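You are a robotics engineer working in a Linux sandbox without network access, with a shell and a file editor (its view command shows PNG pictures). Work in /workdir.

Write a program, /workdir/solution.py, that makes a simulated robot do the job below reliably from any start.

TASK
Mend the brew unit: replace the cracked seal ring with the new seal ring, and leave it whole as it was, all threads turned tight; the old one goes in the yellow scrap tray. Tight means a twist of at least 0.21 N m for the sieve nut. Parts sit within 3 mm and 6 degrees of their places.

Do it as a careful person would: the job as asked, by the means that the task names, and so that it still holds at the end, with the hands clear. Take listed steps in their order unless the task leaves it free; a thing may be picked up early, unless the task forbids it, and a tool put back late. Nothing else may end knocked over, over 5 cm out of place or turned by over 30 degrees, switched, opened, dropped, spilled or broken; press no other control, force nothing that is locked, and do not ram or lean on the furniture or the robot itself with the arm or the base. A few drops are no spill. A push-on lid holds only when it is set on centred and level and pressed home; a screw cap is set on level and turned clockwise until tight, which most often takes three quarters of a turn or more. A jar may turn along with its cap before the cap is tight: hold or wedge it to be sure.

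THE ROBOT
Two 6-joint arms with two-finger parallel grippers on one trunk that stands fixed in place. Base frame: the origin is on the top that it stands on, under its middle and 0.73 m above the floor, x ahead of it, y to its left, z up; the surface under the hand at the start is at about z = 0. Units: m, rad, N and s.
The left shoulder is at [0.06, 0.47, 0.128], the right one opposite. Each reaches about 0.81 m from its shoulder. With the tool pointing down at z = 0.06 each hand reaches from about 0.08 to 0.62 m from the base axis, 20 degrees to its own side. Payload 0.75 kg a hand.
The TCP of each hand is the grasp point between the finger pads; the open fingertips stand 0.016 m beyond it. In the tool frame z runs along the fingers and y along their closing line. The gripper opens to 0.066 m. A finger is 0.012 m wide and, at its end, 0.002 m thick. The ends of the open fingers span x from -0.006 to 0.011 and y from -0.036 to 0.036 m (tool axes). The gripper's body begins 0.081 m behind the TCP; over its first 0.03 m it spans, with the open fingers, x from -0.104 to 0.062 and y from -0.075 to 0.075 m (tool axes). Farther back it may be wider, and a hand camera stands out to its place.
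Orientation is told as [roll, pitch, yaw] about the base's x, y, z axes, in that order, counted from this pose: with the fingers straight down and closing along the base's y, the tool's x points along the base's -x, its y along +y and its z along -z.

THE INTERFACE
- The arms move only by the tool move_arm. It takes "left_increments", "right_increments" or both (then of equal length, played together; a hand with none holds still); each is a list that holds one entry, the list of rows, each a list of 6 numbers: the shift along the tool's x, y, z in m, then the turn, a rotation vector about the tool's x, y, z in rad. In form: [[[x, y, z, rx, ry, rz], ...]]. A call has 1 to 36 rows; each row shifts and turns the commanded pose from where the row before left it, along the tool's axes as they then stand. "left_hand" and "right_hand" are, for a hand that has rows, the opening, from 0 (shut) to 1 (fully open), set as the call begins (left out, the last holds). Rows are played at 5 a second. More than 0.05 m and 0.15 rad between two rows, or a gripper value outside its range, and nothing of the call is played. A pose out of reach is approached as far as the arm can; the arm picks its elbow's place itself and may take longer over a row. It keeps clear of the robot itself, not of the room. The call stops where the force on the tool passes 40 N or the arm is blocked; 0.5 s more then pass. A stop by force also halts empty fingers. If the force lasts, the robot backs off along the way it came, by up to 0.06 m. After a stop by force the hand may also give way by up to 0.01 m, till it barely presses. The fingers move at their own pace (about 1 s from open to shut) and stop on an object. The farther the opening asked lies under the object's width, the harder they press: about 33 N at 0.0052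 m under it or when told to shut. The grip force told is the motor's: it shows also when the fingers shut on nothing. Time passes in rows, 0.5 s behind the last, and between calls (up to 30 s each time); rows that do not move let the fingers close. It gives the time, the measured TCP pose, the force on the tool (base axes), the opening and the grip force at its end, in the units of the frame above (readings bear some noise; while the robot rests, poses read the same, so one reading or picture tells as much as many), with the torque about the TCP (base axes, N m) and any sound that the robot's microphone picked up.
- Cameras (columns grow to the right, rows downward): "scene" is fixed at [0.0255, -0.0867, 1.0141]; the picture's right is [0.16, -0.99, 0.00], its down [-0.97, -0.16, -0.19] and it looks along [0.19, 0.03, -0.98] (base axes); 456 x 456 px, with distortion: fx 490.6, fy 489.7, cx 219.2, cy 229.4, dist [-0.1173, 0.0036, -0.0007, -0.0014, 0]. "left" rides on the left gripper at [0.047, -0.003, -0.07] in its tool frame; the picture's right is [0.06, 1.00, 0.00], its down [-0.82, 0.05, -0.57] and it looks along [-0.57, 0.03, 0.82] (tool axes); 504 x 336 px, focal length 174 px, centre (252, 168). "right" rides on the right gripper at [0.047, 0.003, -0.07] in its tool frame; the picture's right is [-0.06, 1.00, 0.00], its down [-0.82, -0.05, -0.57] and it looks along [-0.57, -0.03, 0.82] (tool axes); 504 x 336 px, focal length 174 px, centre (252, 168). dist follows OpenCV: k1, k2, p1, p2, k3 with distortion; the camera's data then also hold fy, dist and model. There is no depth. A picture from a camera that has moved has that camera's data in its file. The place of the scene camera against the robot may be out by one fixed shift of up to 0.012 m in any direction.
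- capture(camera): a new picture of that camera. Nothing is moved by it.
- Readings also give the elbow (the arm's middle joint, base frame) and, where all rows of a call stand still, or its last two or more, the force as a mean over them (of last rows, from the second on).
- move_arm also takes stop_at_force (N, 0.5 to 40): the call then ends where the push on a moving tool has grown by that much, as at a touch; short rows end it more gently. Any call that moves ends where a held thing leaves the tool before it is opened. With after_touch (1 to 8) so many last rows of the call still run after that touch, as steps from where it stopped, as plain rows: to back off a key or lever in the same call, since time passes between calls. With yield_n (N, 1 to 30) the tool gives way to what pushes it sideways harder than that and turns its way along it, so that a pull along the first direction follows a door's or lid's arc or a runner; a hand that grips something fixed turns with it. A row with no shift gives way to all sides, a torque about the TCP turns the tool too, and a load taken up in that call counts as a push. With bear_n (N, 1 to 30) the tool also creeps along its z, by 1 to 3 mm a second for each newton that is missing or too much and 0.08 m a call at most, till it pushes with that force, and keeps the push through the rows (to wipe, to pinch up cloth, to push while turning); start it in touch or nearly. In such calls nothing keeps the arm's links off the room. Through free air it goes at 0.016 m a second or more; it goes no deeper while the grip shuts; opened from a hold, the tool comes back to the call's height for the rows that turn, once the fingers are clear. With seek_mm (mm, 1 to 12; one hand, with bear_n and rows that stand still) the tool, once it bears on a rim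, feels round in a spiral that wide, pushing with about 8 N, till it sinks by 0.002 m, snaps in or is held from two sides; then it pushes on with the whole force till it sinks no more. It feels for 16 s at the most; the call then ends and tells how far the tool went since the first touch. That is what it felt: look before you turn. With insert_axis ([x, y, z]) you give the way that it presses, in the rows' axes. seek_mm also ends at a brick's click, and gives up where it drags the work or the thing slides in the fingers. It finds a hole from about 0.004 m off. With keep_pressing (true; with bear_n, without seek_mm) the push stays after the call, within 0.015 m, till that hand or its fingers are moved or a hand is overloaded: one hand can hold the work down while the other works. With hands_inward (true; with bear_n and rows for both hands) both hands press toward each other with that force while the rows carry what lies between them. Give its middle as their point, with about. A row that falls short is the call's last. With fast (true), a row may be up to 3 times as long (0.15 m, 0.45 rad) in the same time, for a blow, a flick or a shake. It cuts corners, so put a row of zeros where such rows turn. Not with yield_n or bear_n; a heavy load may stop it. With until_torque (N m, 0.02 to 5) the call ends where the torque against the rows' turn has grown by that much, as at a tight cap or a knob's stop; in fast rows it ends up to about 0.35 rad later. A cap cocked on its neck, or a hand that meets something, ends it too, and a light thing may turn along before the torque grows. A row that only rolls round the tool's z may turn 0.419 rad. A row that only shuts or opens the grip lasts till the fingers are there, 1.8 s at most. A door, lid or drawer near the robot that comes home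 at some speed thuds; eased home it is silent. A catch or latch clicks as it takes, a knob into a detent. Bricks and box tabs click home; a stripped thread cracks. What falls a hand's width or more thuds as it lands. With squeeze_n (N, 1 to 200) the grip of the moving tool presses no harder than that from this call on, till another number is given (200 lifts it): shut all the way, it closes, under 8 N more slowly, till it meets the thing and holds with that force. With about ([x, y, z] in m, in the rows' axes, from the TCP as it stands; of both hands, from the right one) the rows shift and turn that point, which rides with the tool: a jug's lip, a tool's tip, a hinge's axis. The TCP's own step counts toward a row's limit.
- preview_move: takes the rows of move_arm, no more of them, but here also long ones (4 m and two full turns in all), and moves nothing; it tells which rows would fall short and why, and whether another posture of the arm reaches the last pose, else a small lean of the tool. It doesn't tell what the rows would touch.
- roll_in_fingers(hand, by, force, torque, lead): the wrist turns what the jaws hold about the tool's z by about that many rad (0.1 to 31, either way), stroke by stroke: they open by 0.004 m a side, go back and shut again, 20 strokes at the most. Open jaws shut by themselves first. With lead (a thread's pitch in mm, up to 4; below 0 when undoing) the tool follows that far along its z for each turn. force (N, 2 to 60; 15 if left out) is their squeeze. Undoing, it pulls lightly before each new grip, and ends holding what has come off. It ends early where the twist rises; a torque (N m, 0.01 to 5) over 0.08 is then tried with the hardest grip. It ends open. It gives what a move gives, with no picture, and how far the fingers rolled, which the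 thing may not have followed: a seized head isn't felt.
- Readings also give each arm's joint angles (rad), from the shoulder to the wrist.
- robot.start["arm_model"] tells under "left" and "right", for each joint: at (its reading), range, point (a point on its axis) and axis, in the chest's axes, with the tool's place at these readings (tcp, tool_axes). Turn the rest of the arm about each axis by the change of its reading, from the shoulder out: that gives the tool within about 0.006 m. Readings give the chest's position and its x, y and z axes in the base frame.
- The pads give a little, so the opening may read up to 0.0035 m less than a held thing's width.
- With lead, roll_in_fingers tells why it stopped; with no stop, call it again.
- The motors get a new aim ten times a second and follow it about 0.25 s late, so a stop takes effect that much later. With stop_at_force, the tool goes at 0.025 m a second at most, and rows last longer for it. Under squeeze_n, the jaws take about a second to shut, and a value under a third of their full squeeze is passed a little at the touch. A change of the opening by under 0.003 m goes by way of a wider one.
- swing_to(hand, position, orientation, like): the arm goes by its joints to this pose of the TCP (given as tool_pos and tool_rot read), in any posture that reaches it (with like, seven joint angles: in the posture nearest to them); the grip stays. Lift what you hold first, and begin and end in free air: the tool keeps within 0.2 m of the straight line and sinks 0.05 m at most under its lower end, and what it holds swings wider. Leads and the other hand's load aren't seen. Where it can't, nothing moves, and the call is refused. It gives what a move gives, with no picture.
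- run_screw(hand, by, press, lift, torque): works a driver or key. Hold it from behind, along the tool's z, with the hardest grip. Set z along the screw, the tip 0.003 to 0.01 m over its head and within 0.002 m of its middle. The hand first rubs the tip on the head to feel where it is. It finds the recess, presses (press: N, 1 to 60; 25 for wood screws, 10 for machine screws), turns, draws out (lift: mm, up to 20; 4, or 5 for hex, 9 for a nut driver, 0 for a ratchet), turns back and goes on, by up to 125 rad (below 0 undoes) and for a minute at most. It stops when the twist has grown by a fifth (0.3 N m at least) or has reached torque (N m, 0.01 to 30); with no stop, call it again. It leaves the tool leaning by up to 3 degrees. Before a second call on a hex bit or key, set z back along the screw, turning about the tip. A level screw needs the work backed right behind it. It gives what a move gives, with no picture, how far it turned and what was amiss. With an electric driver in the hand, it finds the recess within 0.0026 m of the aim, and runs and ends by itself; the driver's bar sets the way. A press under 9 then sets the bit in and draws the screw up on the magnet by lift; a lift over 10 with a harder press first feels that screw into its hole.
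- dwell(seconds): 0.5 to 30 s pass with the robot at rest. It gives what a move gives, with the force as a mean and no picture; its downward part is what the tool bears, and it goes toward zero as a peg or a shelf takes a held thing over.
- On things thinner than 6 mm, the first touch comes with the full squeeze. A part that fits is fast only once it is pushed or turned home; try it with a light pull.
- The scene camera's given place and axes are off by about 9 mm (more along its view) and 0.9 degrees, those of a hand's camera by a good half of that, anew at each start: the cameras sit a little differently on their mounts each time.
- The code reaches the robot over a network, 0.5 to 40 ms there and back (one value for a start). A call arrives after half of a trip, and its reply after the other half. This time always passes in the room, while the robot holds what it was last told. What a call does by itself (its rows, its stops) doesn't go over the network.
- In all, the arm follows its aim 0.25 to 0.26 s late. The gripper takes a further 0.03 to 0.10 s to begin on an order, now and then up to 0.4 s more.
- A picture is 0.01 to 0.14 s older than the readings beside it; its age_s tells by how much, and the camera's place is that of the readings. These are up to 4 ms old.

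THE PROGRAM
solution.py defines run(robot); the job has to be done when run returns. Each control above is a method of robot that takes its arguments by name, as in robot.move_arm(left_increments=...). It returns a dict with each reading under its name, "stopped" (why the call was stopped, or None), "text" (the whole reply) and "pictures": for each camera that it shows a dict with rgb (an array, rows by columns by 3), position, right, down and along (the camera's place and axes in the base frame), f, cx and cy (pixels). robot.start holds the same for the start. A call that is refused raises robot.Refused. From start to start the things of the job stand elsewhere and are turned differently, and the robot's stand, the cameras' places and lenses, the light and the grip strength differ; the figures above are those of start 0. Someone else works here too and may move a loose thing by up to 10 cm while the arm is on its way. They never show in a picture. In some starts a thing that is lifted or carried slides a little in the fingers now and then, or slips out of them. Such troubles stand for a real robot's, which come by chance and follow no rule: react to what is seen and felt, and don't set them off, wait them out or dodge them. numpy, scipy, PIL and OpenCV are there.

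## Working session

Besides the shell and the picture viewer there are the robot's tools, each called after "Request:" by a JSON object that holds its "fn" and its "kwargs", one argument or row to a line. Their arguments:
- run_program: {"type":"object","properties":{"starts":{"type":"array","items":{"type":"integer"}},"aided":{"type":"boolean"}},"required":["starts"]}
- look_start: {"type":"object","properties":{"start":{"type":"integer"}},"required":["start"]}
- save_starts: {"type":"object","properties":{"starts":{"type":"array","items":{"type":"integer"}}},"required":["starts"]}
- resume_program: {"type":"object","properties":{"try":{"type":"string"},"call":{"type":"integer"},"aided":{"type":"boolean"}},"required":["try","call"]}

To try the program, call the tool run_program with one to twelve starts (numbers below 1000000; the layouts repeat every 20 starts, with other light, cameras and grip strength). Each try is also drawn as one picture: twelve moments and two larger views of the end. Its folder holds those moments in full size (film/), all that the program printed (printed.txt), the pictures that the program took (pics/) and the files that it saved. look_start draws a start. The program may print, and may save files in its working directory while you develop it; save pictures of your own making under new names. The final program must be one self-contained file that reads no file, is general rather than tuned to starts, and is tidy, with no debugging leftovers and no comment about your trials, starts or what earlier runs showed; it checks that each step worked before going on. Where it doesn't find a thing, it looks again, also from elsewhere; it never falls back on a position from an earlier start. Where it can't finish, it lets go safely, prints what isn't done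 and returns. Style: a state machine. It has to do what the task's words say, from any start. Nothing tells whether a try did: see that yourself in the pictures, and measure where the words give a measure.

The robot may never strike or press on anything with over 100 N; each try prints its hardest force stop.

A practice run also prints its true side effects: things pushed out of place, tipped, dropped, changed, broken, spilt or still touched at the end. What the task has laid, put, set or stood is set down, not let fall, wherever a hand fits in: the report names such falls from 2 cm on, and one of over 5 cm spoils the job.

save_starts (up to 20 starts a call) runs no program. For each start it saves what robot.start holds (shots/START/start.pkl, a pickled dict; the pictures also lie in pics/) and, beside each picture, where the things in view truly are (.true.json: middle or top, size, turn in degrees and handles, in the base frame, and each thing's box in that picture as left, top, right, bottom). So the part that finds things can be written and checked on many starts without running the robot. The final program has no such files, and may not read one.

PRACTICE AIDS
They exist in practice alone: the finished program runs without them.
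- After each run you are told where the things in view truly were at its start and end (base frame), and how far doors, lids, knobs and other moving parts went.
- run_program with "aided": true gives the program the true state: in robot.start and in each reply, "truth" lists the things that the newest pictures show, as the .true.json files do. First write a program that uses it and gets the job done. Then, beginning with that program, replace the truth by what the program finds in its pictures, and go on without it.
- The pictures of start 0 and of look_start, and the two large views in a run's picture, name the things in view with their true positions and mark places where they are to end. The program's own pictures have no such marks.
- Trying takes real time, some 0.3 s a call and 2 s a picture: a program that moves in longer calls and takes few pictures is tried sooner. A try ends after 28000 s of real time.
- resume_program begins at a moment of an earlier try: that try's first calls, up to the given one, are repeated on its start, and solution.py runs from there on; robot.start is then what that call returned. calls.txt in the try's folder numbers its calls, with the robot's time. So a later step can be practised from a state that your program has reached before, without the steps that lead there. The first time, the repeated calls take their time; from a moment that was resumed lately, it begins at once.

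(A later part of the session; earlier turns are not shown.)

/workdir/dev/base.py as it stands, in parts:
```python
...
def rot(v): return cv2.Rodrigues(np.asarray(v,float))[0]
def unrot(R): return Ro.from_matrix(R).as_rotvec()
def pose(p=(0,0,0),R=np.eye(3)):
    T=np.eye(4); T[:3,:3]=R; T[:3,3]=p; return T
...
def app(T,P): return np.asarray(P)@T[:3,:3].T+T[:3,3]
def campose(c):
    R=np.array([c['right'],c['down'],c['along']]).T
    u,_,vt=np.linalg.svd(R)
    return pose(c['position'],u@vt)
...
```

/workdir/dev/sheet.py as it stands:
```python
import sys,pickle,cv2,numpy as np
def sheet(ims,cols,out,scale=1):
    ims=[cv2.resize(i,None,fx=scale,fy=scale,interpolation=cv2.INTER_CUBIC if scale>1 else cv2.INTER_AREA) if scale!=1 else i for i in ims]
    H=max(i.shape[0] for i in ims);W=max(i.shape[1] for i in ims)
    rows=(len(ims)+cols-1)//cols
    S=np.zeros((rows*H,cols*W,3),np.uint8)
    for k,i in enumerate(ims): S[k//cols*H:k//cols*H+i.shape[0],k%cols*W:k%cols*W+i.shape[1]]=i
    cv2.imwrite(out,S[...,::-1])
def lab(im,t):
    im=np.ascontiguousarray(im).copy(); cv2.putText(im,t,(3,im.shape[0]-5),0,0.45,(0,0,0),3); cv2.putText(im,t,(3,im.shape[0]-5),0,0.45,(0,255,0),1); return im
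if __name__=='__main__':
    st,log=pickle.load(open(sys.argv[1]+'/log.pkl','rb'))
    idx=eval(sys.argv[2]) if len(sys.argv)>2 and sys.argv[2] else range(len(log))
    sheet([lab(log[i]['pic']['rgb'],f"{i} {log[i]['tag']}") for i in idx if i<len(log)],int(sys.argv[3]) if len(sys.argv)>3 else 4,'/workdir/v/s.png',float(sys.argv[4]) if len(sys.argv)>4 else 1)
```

View /workdir/v/s.png

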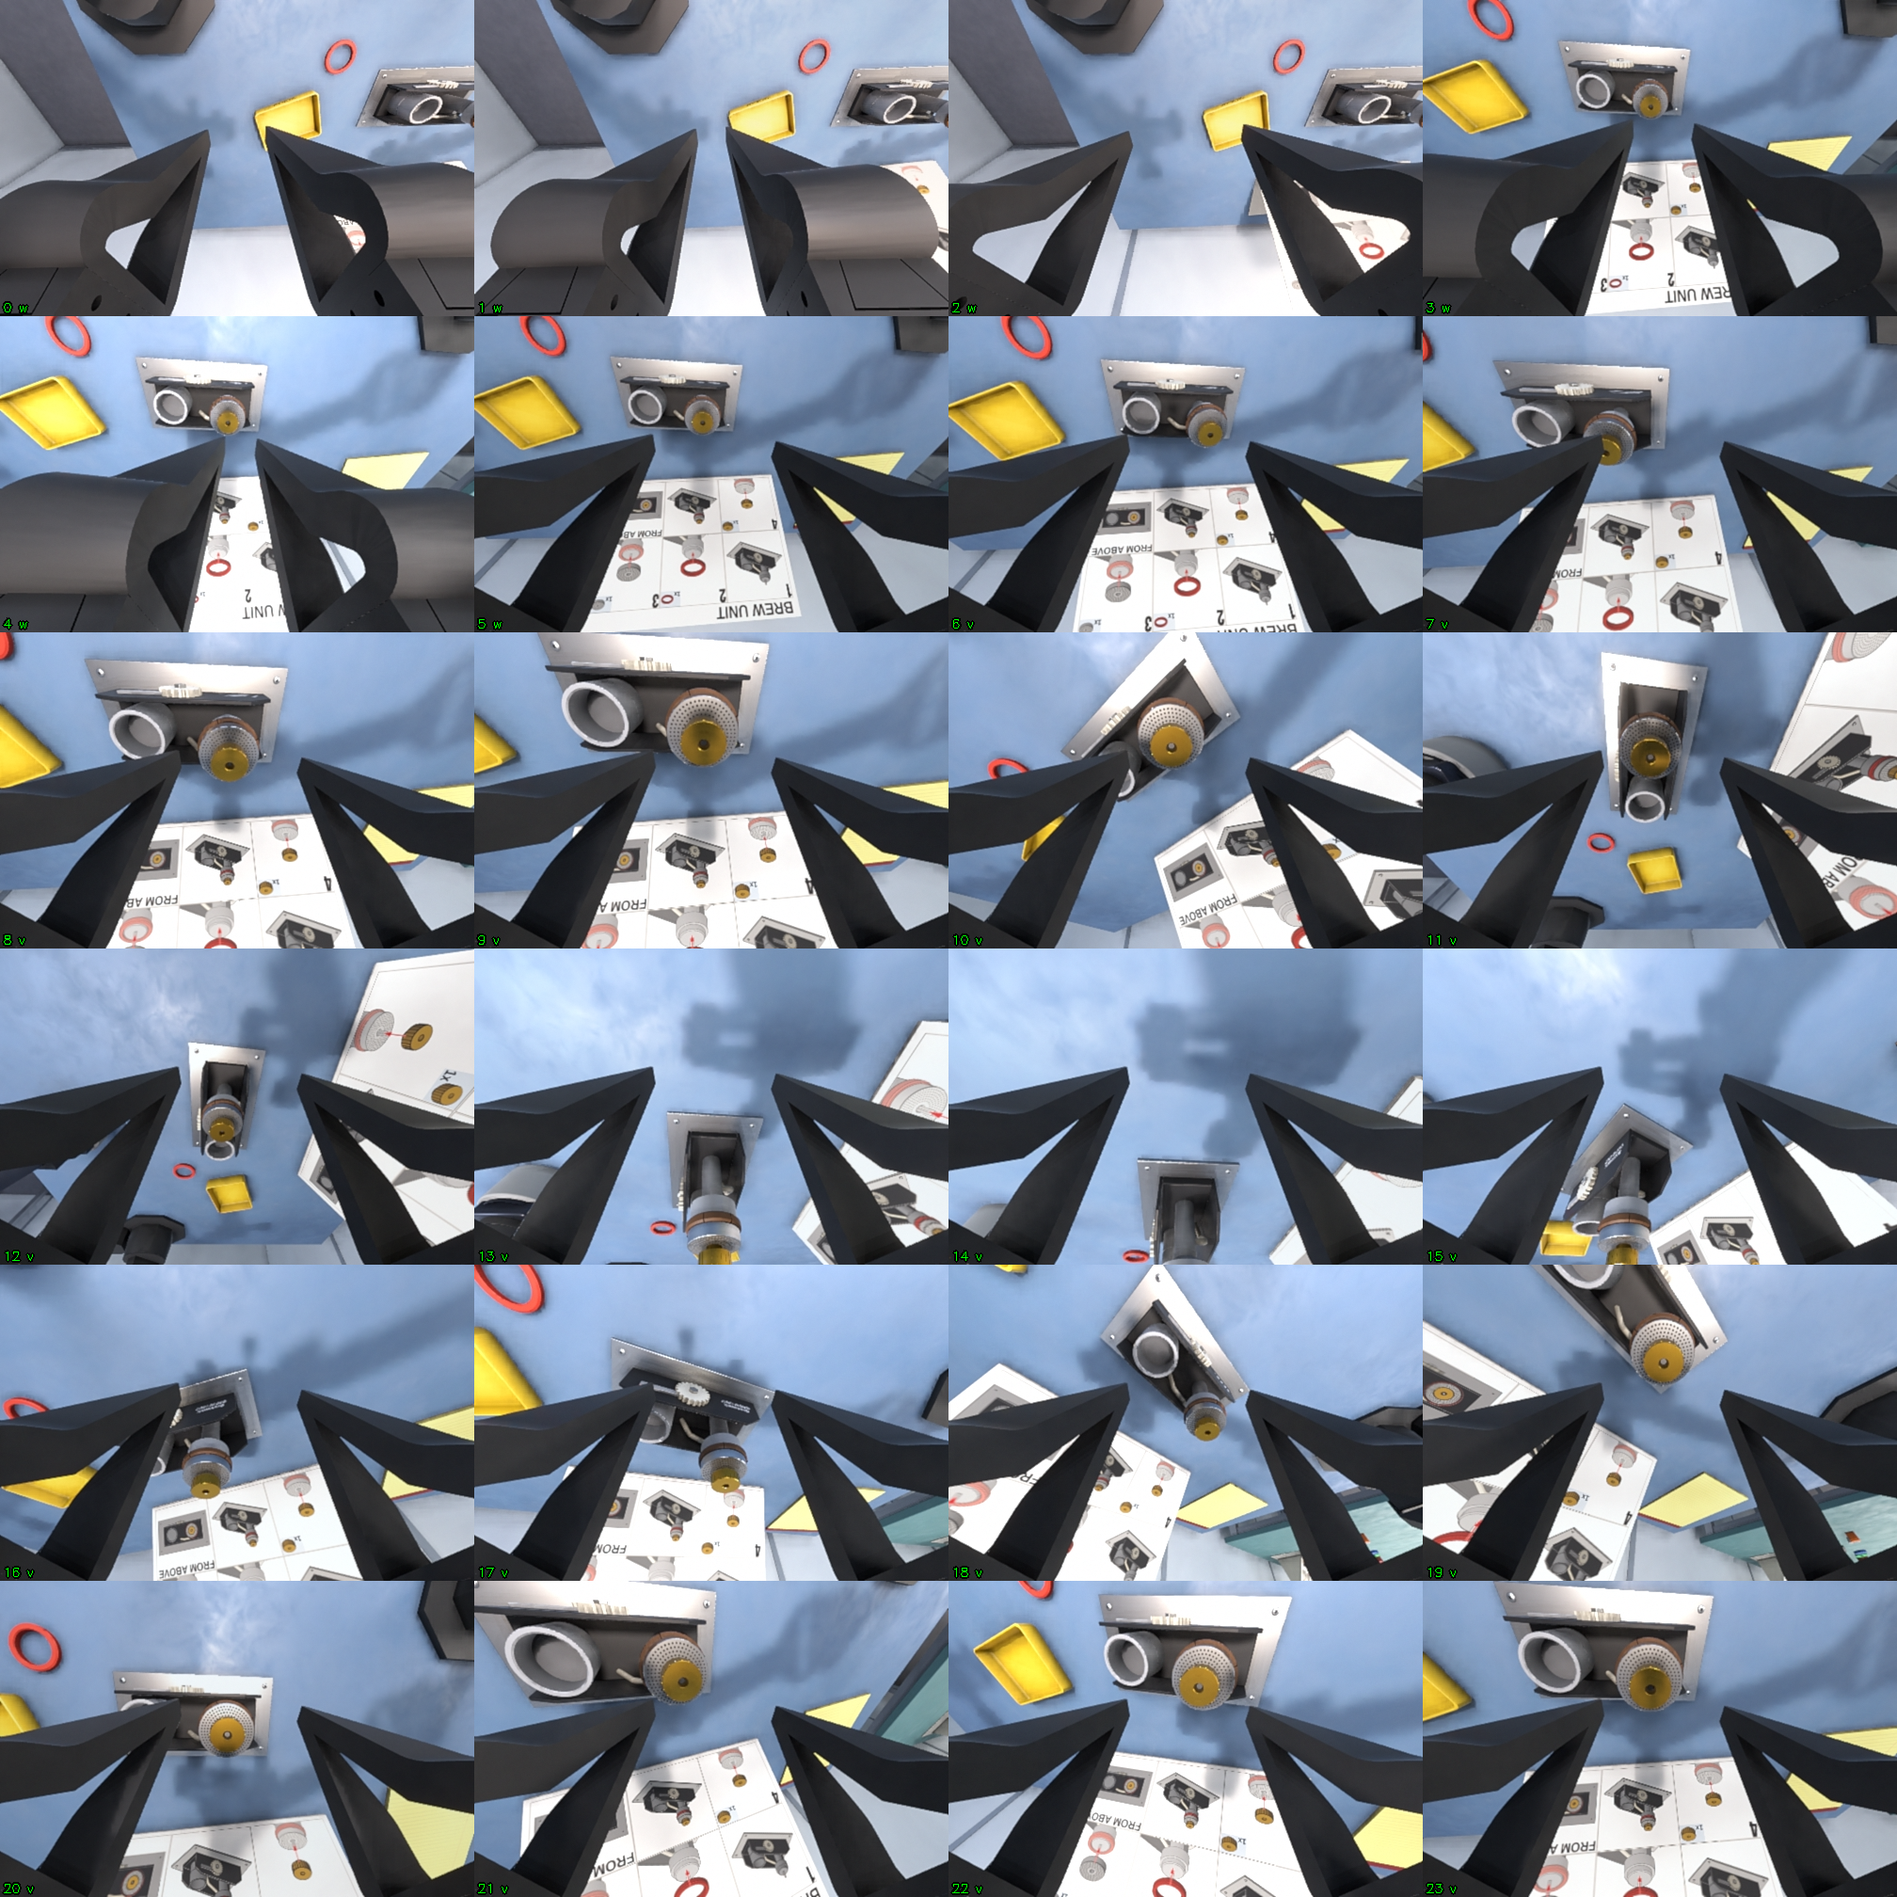

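```bash
cd /workdir; python3 -c "
import sys; sys.path.insert(0,'dev')
from sheet import *
st,log=pickle.load(open('runs/004_start0/log.pkl','rb'))
g=lambda i,x,y,w=110,h=110:log[i]['pic']['rgb'][y:y+h,x:x+w]
gam=lambda im:(255*(im/255.)**0.5).astype(np.uint8)
sheet([g(13,200,226),g(15,160,226),g(17,245,150),gam(g(14,110,110)),gam(g(14,290,110)),g(9,190,45)],3,'v/s.png',6)
sheet([g(6,130,20,230,130),g(8,90,10,230,150)],1,'v/s2.png',6)
"
```

```text
(no output)
```

View /workdir/v/s.png

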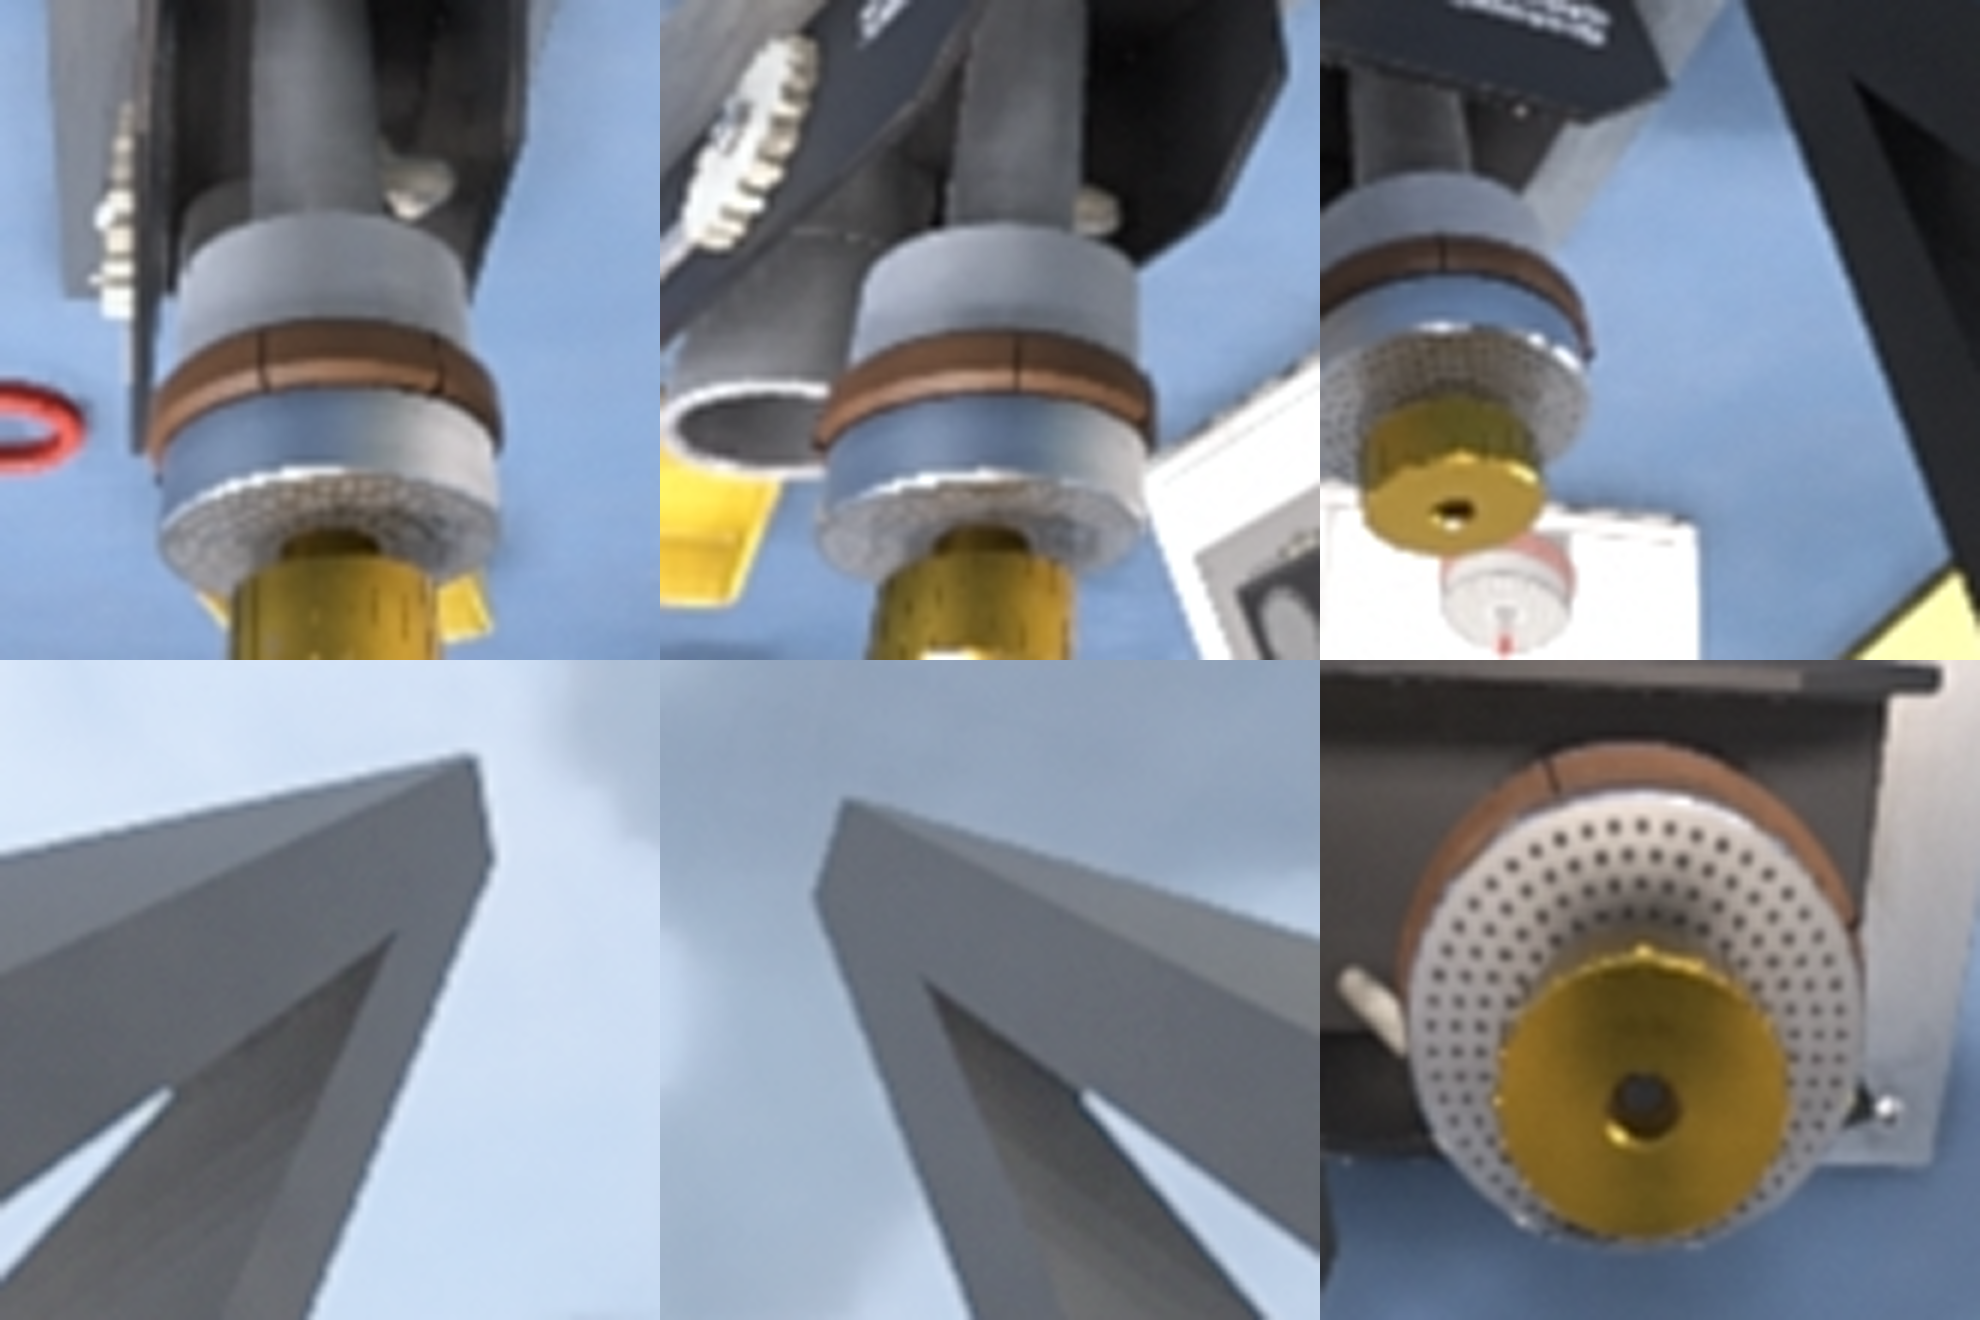

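View /workdir/v/s2.png

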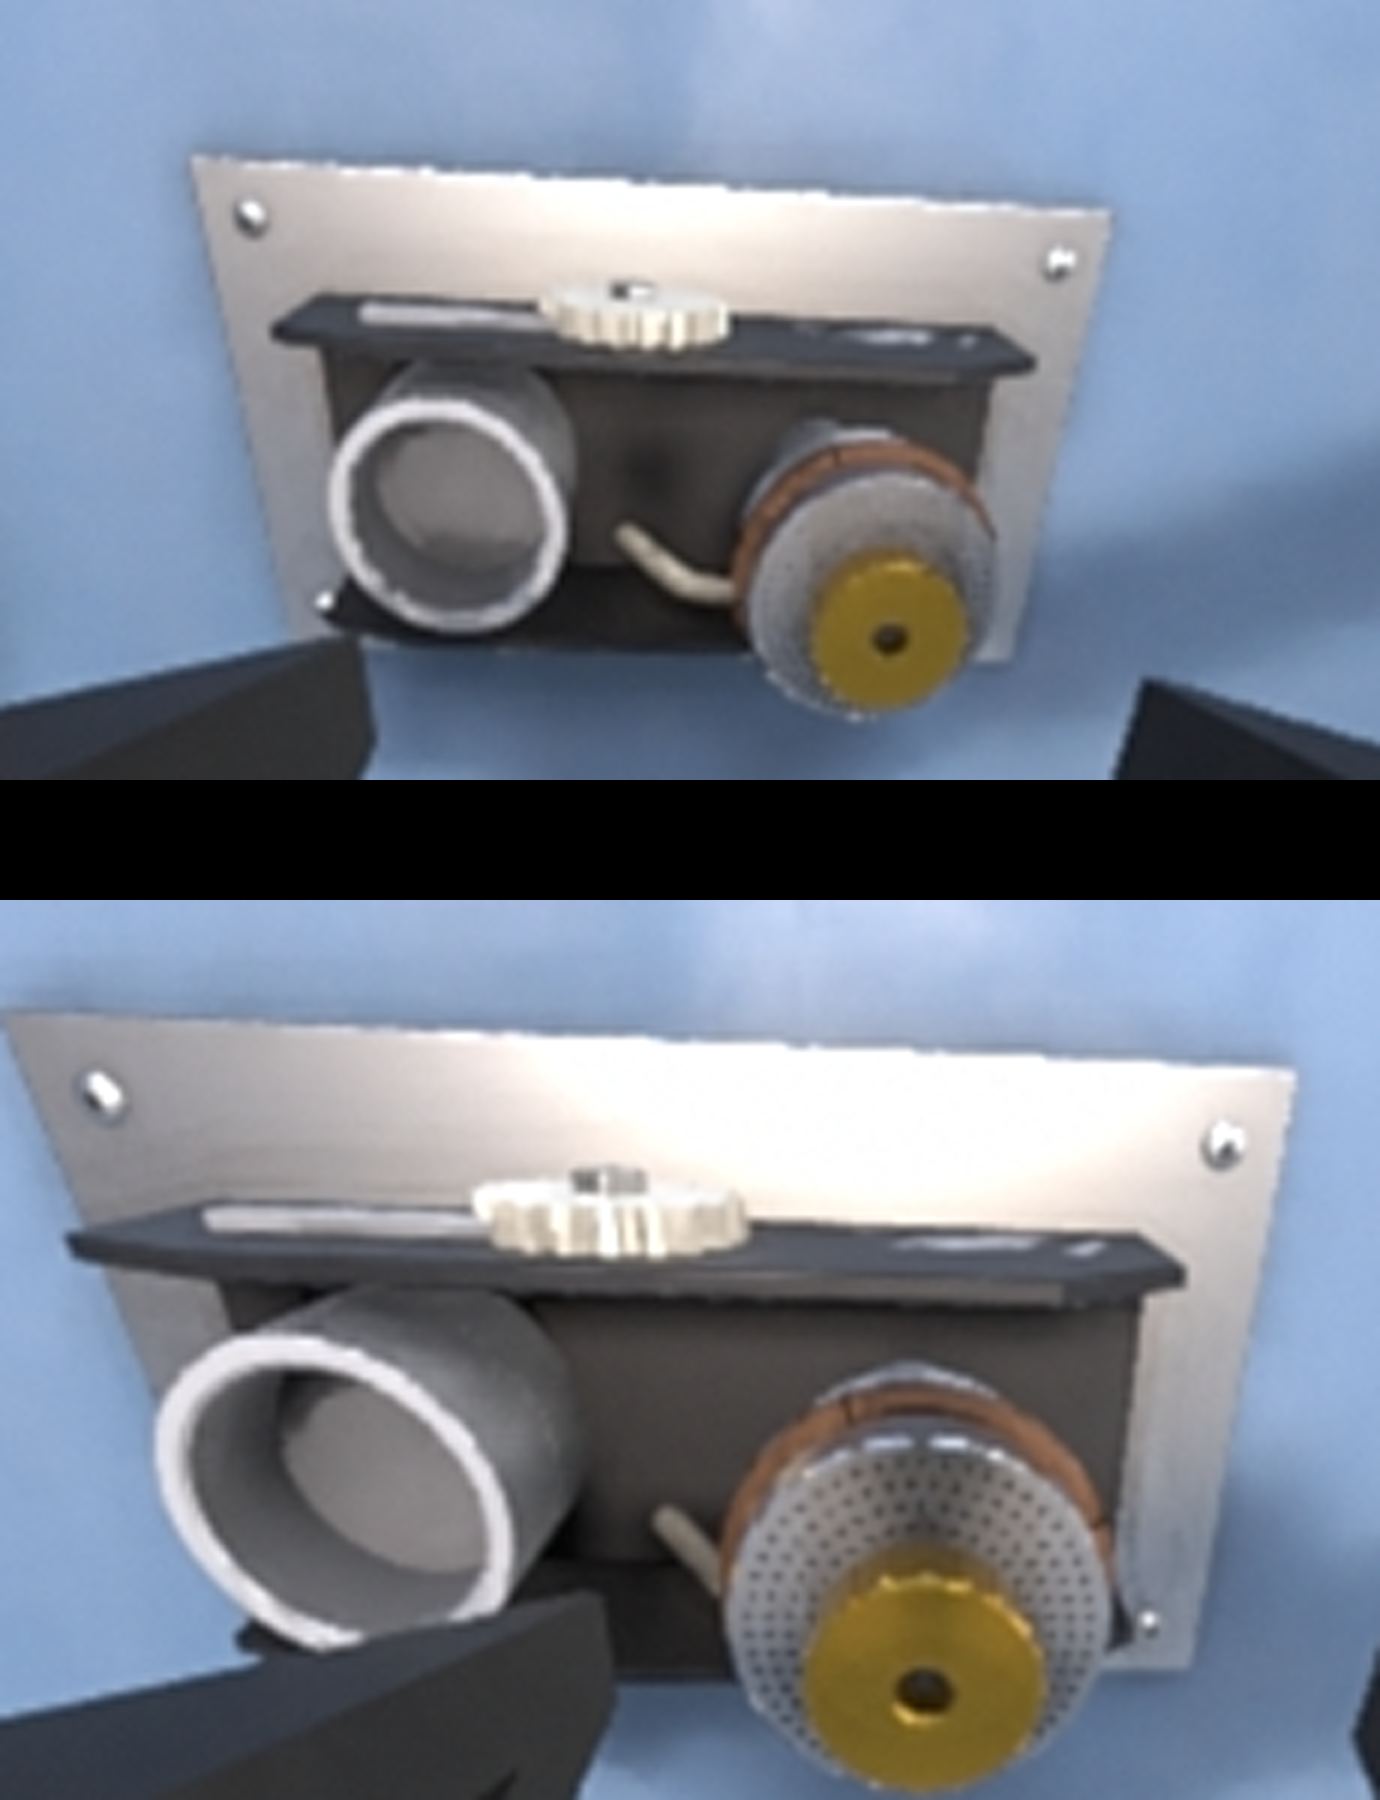

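```bash
cd /workdir; cat > dev/edge0.py <<'E'
from base import *
from sheet import sheet,lab
from scipy.optimize import least_squares
F=174.3; C=np.array([251.5,167.5])
def proj(P): return P[...,:2]/P[...,2:]*F+C
def seg(a,b,n):
    a=np.array(a,float);b=np.array(b,float); s=(np.arange(n)+.5)/n
    return a+s[:,None]*(b-a),np.tile((b-a)/np.linalg.norm(b-a),(n,1))
def circ(c,r,n):
    a=np.arange(n)*2*np.pi/n
    return np.array(c)+r*np.c_[np.cos(a),np.sin(a),0*a],np.c_[-np.sin(a),np.cos(a),0*a]
def normals(T,P,t):
    u=proj(app(T,P)); d=proj(app(T,P+t*1e-4))-u; d/=np.linalg.norm(d,axis=1)[:,None]+1e-12
    return u,np.c_[-d[:,1],d[:,0]]
def search(img,u,n,R,sig=None):
    s=np.arange(-R-1,R+1.01,0.25)
    xy=(u[:,None]+s[None,:,None]*n[:,None]).astype(np.float32)
    pr=cv2.remap(img,xy[...,0],xy[...,1],cv2.INTER_CUBIC,borderMode=cv2.BORDER_REPLICATE)
    g=np.linalg.norm(pr[:,4:]-pr[:,:-4],axis=2); s=s[2:-2]
    pk=(g[:,1:-1]>=g[:,:-2])&(g[:,1:-1]>g[:,2:])
    sc=g[:,1:-1]*pk*np.exp(-0.5*(s[1:-1]/(sig or R))**2)
    k=sc.argmax(1)+1; i=np.arange(len(u))
    a,b,c=g[i,k-1],g[i,k],g[i,k+1]
    off=s[k]+0.25*0.5*(a-c)/np.minimum(a-2*b+c,-1e-6)
    ok=(sc.max(1)>6)&(u[:,0]>3)&(u[:,0]<500)&(u[:,1]>3)&(u[:,1]<332)
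    return u+off[:,None]*n,ok
def tw(x): return pose(x[:3],rot(x[3:6]))
def draw(im,us,scale=2,col=(0,255,0)):
    im=cv2.resize(im,None,fx=scale,fy=scale,interpolation=cv2.INTER_CUBIC)
    for u in us:
        if np.abs(u).max()<2000: cv2.circle(im,tuple(int(x) for x in np.round(((u+.5)*scale-.5)*16)),12,col,-1,cv2.LINE_AA,4)
    return im
E
cat > dev/t1.py <<'E'
from edge0 import *
st,log=pickle.load(open('/workdir/runs/004_start0/log.pkl','rb'))
def back(i,u,z):
    T=campose(log[i]['pic']); d=T[:3,:3]@np.r_[(np.array(u)-C)/F,1]; return T[:3,3]+d*(z-T[2,3])/d[2]
for u,z in [((192,157),.003),((1112,212),.003),((1012,660),.003),((888,637),.126),((450,515),.07),((330,500),.07),((570,525),.07)]:
    print(back(6,(np.array(u)+.5)/6-.5+[130,20],z))
c=st['pictures']['scene']; T=campose(c); K=np.array([[c['f'],0,c['cx']],[0,c['fy'],c['cy']],[0,0,1]])
for u,z in [((335,722),.003),((730,778),.003),((695,992),.003),((290,930),.003),((405,780),.126),((592,838),.07),((542,838),.07),((643,838),.07)]:
    d=T[:3,:3]@np.r_[cv2.undistortPoints(np.array([[np.array(u)/4+[50,0]]]),K,c['dist'])[0,0],1]; print(T[:3,3]+d*(z-T[2,3])/d[2])
E
python3 dev/t1.py
```

```text
[ 0.1823 -0.0814  0.003 ]
[0.1807 0.1413 0.003 ]
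[0.2979 0.1416 0.003 ]
[0.2445 0.079  0.126 ]
[ 0.2435 -0.0121  0.07  ]
[ 0.2417 -0.0382  0.07  ]
[0.2442 0.0145 0.07  ]
[0.2985 0.1438 0.003 ]
[ 0.3014 -0.0707  0.003 ]
[ 0.1843 -0.0706  0.003 ]
[0.1827 0.1451 0.003 ]
[0.2426 0.0776 0.126 ]
[ 0.2419 -0.0091  0.07  ]
[0.2379 0.0153 0.07  ]
[ 0.2459 -0.034   0.07  ]
```

```bash
cd /workdir; cat > dev/t2.py <<'E'
from edge0 import *
names=['px','py0','py1','pz','cy','cz','cro','cri','nr','sr','sz']
g0=np.array([0.058,-0.152,0.063,0.003,-0.09,0.07,0.026,0.022,0.014,0.0243,0.11])
def model(g):
    px,py0,py1,pz,cy,cz,cro,cri,nr,sr,sz=g
    parts=[seg([-px,py0,pz],[-px,py1,pz],40),seg([px,py0,pz],[px,py1,pz],40),seg([-px,py0,pz],[px,py0,pz],24),seg([-px,py1,pz],[px,py1,pz],24),circ([0,cy,cz],cro,36),circ([0,cy,cz],cri,36),circ([0,0,0.1255],nr,36),circ([0,0,sz],sr,36)]
    return np.vstack([p[0] for p in parts]),np.vstack([p[1] for p in parts])
P,t=model(g0)
views=[]
for s in (0,3,8,16):
    st,log=pickle.load(open(f'/workdir/runs/004_start{s}/log.pkl','rb'))
    n=np.array([t_ for t_ in st['truth'] if t_['name']=='sieve nut'][0]['centre']); n[2]=0
    mx=np.max([l['pic']['rgb'].max(2) for l in log[5:]],0); fm=cv2.dilate((mx<90).astype(np.uint8),np.ones((9,9)))
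    for i in range(5,24):
        if i in (13,14,15,16,17): continue
        l=log[i]; img=l['pic']['rgb'].astype(np.float32)
        img=np.sqrt(img/255)*255
        T=inv(campose(l['pic']))@pose(n)
        b=cv2.GaussianBlur(img,(0,0),1.5); gx=cv2.Sobel(b,-1,1,0)/8; gy=cv2.Sobel(b,-1,0,1)/8
        def score(T):
            u,nn=normals(T,P,t); ui=np.clip(np.round(u).astype(int),0,[503,335])
            return (np.minimum(np.linalg.norm(gx[ui[:,1],ui[:,0]]*nn[:,:1]+gy[ui[:,1],ui[:,0]]*nn[:,1:],axis=1),15)*(1-fm[ui[:,1],ui[:,0]])).mean()
        rng=np.random.default_rng(0)
        cands=[tw(np.r_[rng.normal(0,.006,3),rng.normal(0,.035,3)])@T for k in range(3000)]
        sc=[score(c) for c in cands]; best=[]
        for k in np.argsort(sc)[-6:]:
            Tc=cands[k]
            for R in (6,4,3,2,2):
                u,nn=normals(Tc,P,t); v,ok=search(img,u,nn,R); ui=np.clip(np.round(u).astype(int),0,[503,335]); ok&=fm[ui[:,1],ui[:,0]]==0
                r=least_squares(lambda x:((proj(app(tw(x)@Tc,P[ok]))-v[ok])*nn[ok]).sum(1),np.zeros(6),loss='cauchy',f_scale=R/4,x_scale=.01,max_nfev=10)
                Tc=tw(r.x)@Tc
            best.append(((np.abs(r.fun)<.7).sum(),k,Tc))
        views.append(dict(s=s,i=i,T=max(best)[2],img=img,fm=fm,l=l,n=n))
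g=g0.copy()
for it in range(8):
    H=np.zeros((len(g),len(g)));bb=np.zeros(len(g)); P,t=model(g); dP=[(model(g+1e-5*e)[0]) for e in np.eye(len(g))]; keep=[]; allr=[]
    for V in views:
        T=V['T'];u,nn=normals(T,P,t); v,ok=search(V['img'],u,nn,2); ui=np.clip(np.round(u).astype(int),0,[503,335]); ok&=V['fm'][ui[:,1],ui[:,0]]==0
        r=((v-u)*nn).sum(1); w=ok/(1+(r/(.8 if it<3 else .4))**2)**2; allr+=list(r[ok])
        A=np.array([((proj(app(tw(1e-5*e)@T,P))-u)*nn).sum(1)/1e-5 for e in np.eye(6)]).T
        B=np.array([((proj(app(T,p))-u)*nn).sum(1)/1e-5 for p in dP]).T
        Ai=np.linalg.inv(A.T@(A*w[:,None])); AB=A.T@(B*w[:,None]); ar=A.T@(w*r)
        H+=B.T@(B*w[:,None])-AB.T@Ai@AB; bb+=B.T@(w*r)-AB.T@Ai@ar; keep.append((Ai,AB,ar))
    H[3,3]+=1e14
    dg=np.linalg.solve(H,bb); g+=dg
    for V,(Ai,AB,ar) in zip(views,keep): V['T']=tw(Ai@(ar-AB@dg))@V['T']
    print(dict(zip(names,(g*1000).round(2).tolist())),np.median(np.abs(allr)))
P,t=model(g)
for V in views:
    Tw=pose(V['n'])@inv(V['T']); Tr=campose(V['l']['pic'])
    print(V['s'],V['i'],np.array(V['l']['r']['left_tool_pos']),np.array(V['l']['r']['left_tool_rot']),((Tw[:3,3]-Tr[:3,3])*1000).round(1),np.degrees(unrot(Tw[:3,:3]@Tr[:3,:3].T)).round(2))
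sheet([lab(draw(V['l']['pic']['rgb'],proj(app(V['T'],P)),1)[:250,50:450],f"{V['s']} {V['i']}") for V in views[:40]],5,'/workdir/v/s.png')
pickle.dump([(V['s'],V['i'],V['T'],V['n']) for V in views],open('/workdir/dev/views.pkl','wb'))
E
time python3 dev/t2.py
```

```text
{'px': 58.31, 'py0': -152.16, 'py1': 63.58, 'pz': 3.0, 'cy': -90.21, 'cz': 70.13, 'cro': 25.98, 'cri': 21.85, 'nr': 14.15, 'sr': 24.47, 'sz': 109.81} 0.44324694199738474
{'px': 58.5, 'py0': -152.22, 'py1': 63.95, 'pz': 3.0, 'cy': -90.3, 'cz': 70.21, 'cro': 25.95, 'cri': 21.73, 'nr': 14.24, 'sr': 24.56, 'sz': 109.67} 0.4223261438196896
{'px': 58.63, 'py0': -152.17, 'py1': 64.23, 'pz': 3.0, 'cy': -90.3, 'cz': 70.24, 'cro': 25.92, 'cri': 21.64, 'nr': 14.29, 'sr': 24.61, 'sz': 109.55} 0.410289071488401
{'px': 58.6, 'py0': -152.03, 'py1': 64.18, 'pz': 3.0, 'cy': -90.17, 'cz': 70.29, 'cro': 25.85, 'cri': 21.57, 'nr': 14.27, 'sr': 24.57, 'sz': 109.53} 0.406422480929878
{'px': 58.58, 'py0': -151.91, 'py1': 64.17, 'pz': 3.0, 'cy': -90.05, 'cz': 70.33, 'cro': 25.8, 'cri': 21.51, 'nr': 14.26, 'sr': 24.54, 'sz': 109.52} 0.39792397990072215
{'px': 58.59, 'py0': -151.85, 'py1': 64.2, 'pz': 3.0, 'cy': -89.99, 'cz': 70.37, 'cro': 25.76, 'cri': 21.47, 'nr': 14.26, 'sr': 24.53, 'sz': 109.5} 0.39082035421586897
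{'px': 58.61, 'py0': -151.82, 'py1': 64.22, 'pz': 3.0, 'cy': -89.93, 'cz': 70.41, 'cro': 25.73, 'cri': 21.44, 'nr': 14.25, 'sr': 24.52, 'sz': 109.49} 0.38491781427598915
{'px': 58.63, 'py0': -151.85, 'py1': 64.24, 'pz': 3.0, 'cy': -89.9, 'cz': 70.46, 'cro': 25.7, 'cri': 21.41, 'nr': 14.26, 'sr': 24.52, 'sz': 109.46} 0.38214910774554245
0 5 [0.2205 0.0879 0.2766] [ 0.002 -0.002  0.   ] [ 6.3  9.6 -7.5] [ 1.12 -2.6  -0.44]
0 6 [0.2205 0.0494 0.2396] [ 0.005 -0.002 -0.002] [11.4  7.1 -9.4] [ 1.53 -1.75 -0.35]
0 7 [0.2198 0.1313 0.198 ] [ 0.005  0.004 -0.003] [ 5.   8.2 -4.7] [ 0.81 -3.08 -1.19]
0 8 [0.239  0.0897 0.17  ] [ 0.002  0.    -0.005] [ 6.1  7.1 -3.7] [ 0.62 -2.8  -1.12]
0 9 [0.2608 0.0902 0.1581] [0.005 0.002 0.   ] [ 6.9  5.  -7. ] [ 1.38 -2.41 -0.97]
0 10 [0.2616 0.0905 0.1672] [ 0.003  0.002 -0.703] [ 5.1  3.2 -5.7] [ 0.87 -2.65 -0.89]
0 11 [0.2604 0.0898 0.1682] [-0.001  0.007 -1.501] [ 2.1  2.2 -6.3] [ 0.52 -2.33 -0.8 ]
0 12 [0.2605 0.171  0.2001] [-0.002  0.005 -1.501] [ 6.6 -1.3 -8.8] [ 1.52 -1.29 -1.51]
0 18 [0.221  0.0107 0.1994] [ 0.005 -0.007  0.801] [ 1.8  0.1 -5.5] [ 3.71 -3.5  -0.23]
0 19 [0.2603 0.0897 0.1779] [ 0.002 -0.004  0.799] [ 5.9  8.7 -0.6] [ 0.95 -2.48 -0.17]
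0 20 [0.2428 0.0894 0.1776] [0.004 0.401 0.005] [ 3.3  6.7 -5.1] [ 0.99 -2.23 -1.57]
0 21 [0.2607 0.0894 0.177 ] [ 0.306  0.004 -0.004] [ 6.8  6.9 -4. ] [ 1.08 -2.5  -1.08]
0 22 [0.2607 0.0901 0.1783] [-0.297 -0.002  0.002] [ 6.6  4.  -9.4] [ 1.57 -1.89 -1.61]
0 23 [0.2594 0.0911 0.1686] [0.004 0.005 0.002] [ 7.2  4.8 -7.5] [ 1.49 -2.29 -0.92]
3 5 [0.2714 0.0899 0.2791] [ 0.005 -0.002  0.   ] [ 3.1 14.7 -6.9] [ 1.18 -0.12 -0.34]
3 6 [0.2695 0.0498 0.2387] [ 0.003 -0.002  0.   ] [ 4.8 12.7 -4.9] [ 1.39 -0.06 -0.37]
3 7 [0.2691 0.1293 0.199 ] [ 0.004  0.003 -0.004] [-7.   3.   2.7] [ 4.73 -2.14  0.08]
3 8 [0.2895 0.0895 0.1683] [ 0.002  0.    -0.001] [ 4.5 10.3 -3.3] [ 0.9  -0.07 -0.56]
3 9 [0.3102 0.0902 0.1572] [0.01  0.007 0.   ] [-2.   3.9  1.1] [ 4.15 -1.64 -0.37]
3 10 [0.3105 0.0898 0.1699] [ 0.002  0.003 -0.7  ] [ 5.2  7.5 -5.8] [ 1.46  0.23 -0.19]
3 11 [0.3096 0.0891 0.1689] [-0.004  0.004 -1.503] [ 5.2  6.1 -6.8] [ 1.39  0.3  -0.13]
3 12 [0.3094 0.1694 0.1985] [-0.002  0.    -1.499] [ 9.6  0.7 -9.4] [ 2.34  1.48 -0.91]
3 18 [0.2707 0.0096 0.202 ] [ 0.003 -0.002  0.803] [-0.7  1.5 -5.6] [ 3.95 -1.19 -0.01]
3 19 [0.3103 0.0889 0.1793] [ 0.004 -0.002  0.8  ] [ 2.1 10.3 -3.4] [ 0.92 -0.29  0.39]
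3 20 [0.2903 0.0905 0.1808] [0.    0.403 0.002] [ 7.8  6.1 -9.6] [ 2.35  1.61 -1.84]
3 21 [0.3106 0.0894 0.1797] [0.305 0.002 0.004] [-2.7  2.4  3.8] [ 4.37 -1.84  0.41]
3 22 [0.3105 0.0904 0.1779] [-0.295  0.009  0.   ] [ 4.9  6.3 -9. ] [ 1.5   1.02 -1.2 ]
3 23 [0.3097 0.09   0.1688] [0.011 0.007 0.002] [ 4.6  8.7 -6.1] [ 1.45  0.32 -0.32]
8 5 [0.2706 0.1396 0.2785] [0.003 0.    0.002] [-3.8 17.1  0.2] [-4.85  0.21 -6.33]
8 6 [0.2705 0.1001 0.2397] [ 0.009 -0.002 -0.002] [-1.4 13.5 -0.3] [-4.46  0.76 -5.77]
8 7 [0.2708 0.181  0.1984] [0.009 0.003 0.002] [-2.  11.6 -1.5] [-4.77  0.45 -5.85]
8 8 [0.2906 0.1409 0.1681] [0.005 0.002 0.   ] [-13.1   5.3   7.2] [-2.14 -1.92 -5.34]
8 9 [0.3109 0.1398 0.1584] [ 0.005  0.003 -0.002] [-4.4 10.4  0.4] [-4.93 -0.22 -5.34]
8 10 [0.3105 0.1403 0.1674] [ 0.005  0.009 -0.702] [ 0.1  9.6 -2.8] [-5.16  0.42 -5.21]
8 11 [0.311  0.1409 0.1685] [-0.001  0.007 -1.499] [ 3.5  5.3 -5. ] [-4.92  1.23 -5.51]
8 12 [0.3096 0.2203 0.1987] [-0.005  0.003 -1.503] [ 5.1  0.3 -7.7] [-3.88  1.12 -5.72]
8 18 [0.2722 0.0602 0.1995] [ 0.007 -0.005  0.803] [-5.3 10.3  5.3] [-4.15  0.78 -5.6 ]
8 19 [0.3108 0.1409 0.1779] [ 0.012 -0.003  0.8  ] [-12.4   0.3   8.2] [-1.48 -1.16 -5.54]
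8 20 [0.2908 0.1404 0.1794] [0.008 0.403 0.005] [-6.  10.1  3.7] [-6.09 -0.78 -4.69]
8 21 [0.3119 0.1394 0.1799] [0.304 0.    0.   ] [-4.6 13.   2.2] [-5.2   1.73 -5.48]
8 22 [0.3103 0.1419 0.1782] [-0.29   0.007  0.002] [-3.2  9.2 -1.5] [-4.65 -1.82 -4.68]
8 23 [0.3108 0.1407 0.1681] [0.009 0.009 0.004] [-5.1 11.5  0.8] [-5.09 -0.29 -5.42]
16 5 [0.2197 0.1409 0.28  ] [ 0.002 -0.002  0.002] [-3.5 17.7  7.4] [-2.33  1.47 -1.49]
16 6 [0.2198 0.1007 0.2386] [0.003 0.    0.   ] [-9.6  4.2 13.2] [ 0.82  0.51 -0.78]
16 7 [0.2197 0.1806 0.199 ] [ 0.    -0.002 -0.003] [ 4.5 10.1  2.4] [-1.56  3.05 -0.83]
16 8 [0.2406 0.1411 0.1682] [ 0.007  0.    -0.002] [-13.8   8.6  13.4] [ 0.03 -0.82 -0.3 ]
16 9 [0.2599 0.14   0.159 ] [ 0.005  0.    -0.005] [-13.2   8.3  14.9] [ 0.07 -0.88 -0.32]
16 10 [0.2597 0.141  0.1689] [ 0.004  0.005 -0.7  ] [-0.3 16.3  4.1] [-3.06  0.99  0.09]
16 11 [0.2597 0.1402 0.1686] [ 0.002  0.005 -1.501] [ 4.   6.4 -0.3] [-1.45  0.86 -0.2 ]
16 12 [0.2611 0.2211 0.1985] [ 0.     0.004 -1.497] [ 8.   3.7 -1. ] [-1.59  1.79 -0.39]
16 18 [0.2205 0.0605 0.1971] [ 0.002 -0.007  0.799] [-13.8   0.4  10.8] [ 0.03  0.   -0.43]
16 19 [0.2595 0.141  0.1784] [ 0.003 -0.003  0.797] [-8.6  8.8  9.3] [-2.77  1.1  -0.25]
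16 20 [0.2409 0.1401 0.1777] [0.005 0.402 0.002] [ 0.1 15.  10.9] [-3.58  1.26 -0.46]
16 21 [0.2615 0.1404 0.1781] [0.307 0.    0.007] [-1.7  9.7  6.2] [-1.83  2.31 -0.41]
16 22 [0.2601 0.1408 0.1781] [-0.295  0.003  0.   ] [-3.8 14.6  4.8] [-2.74  0.99 -0.3 ]
16 23 [0.2618 0.1422 0.1681] [0.005 0.002 0.002] [-5.6 14.8  6.8] [-2.94  0.98 -0.36]
real	0m23.888s
user	0m23.857s
sys	0m0.184s
```

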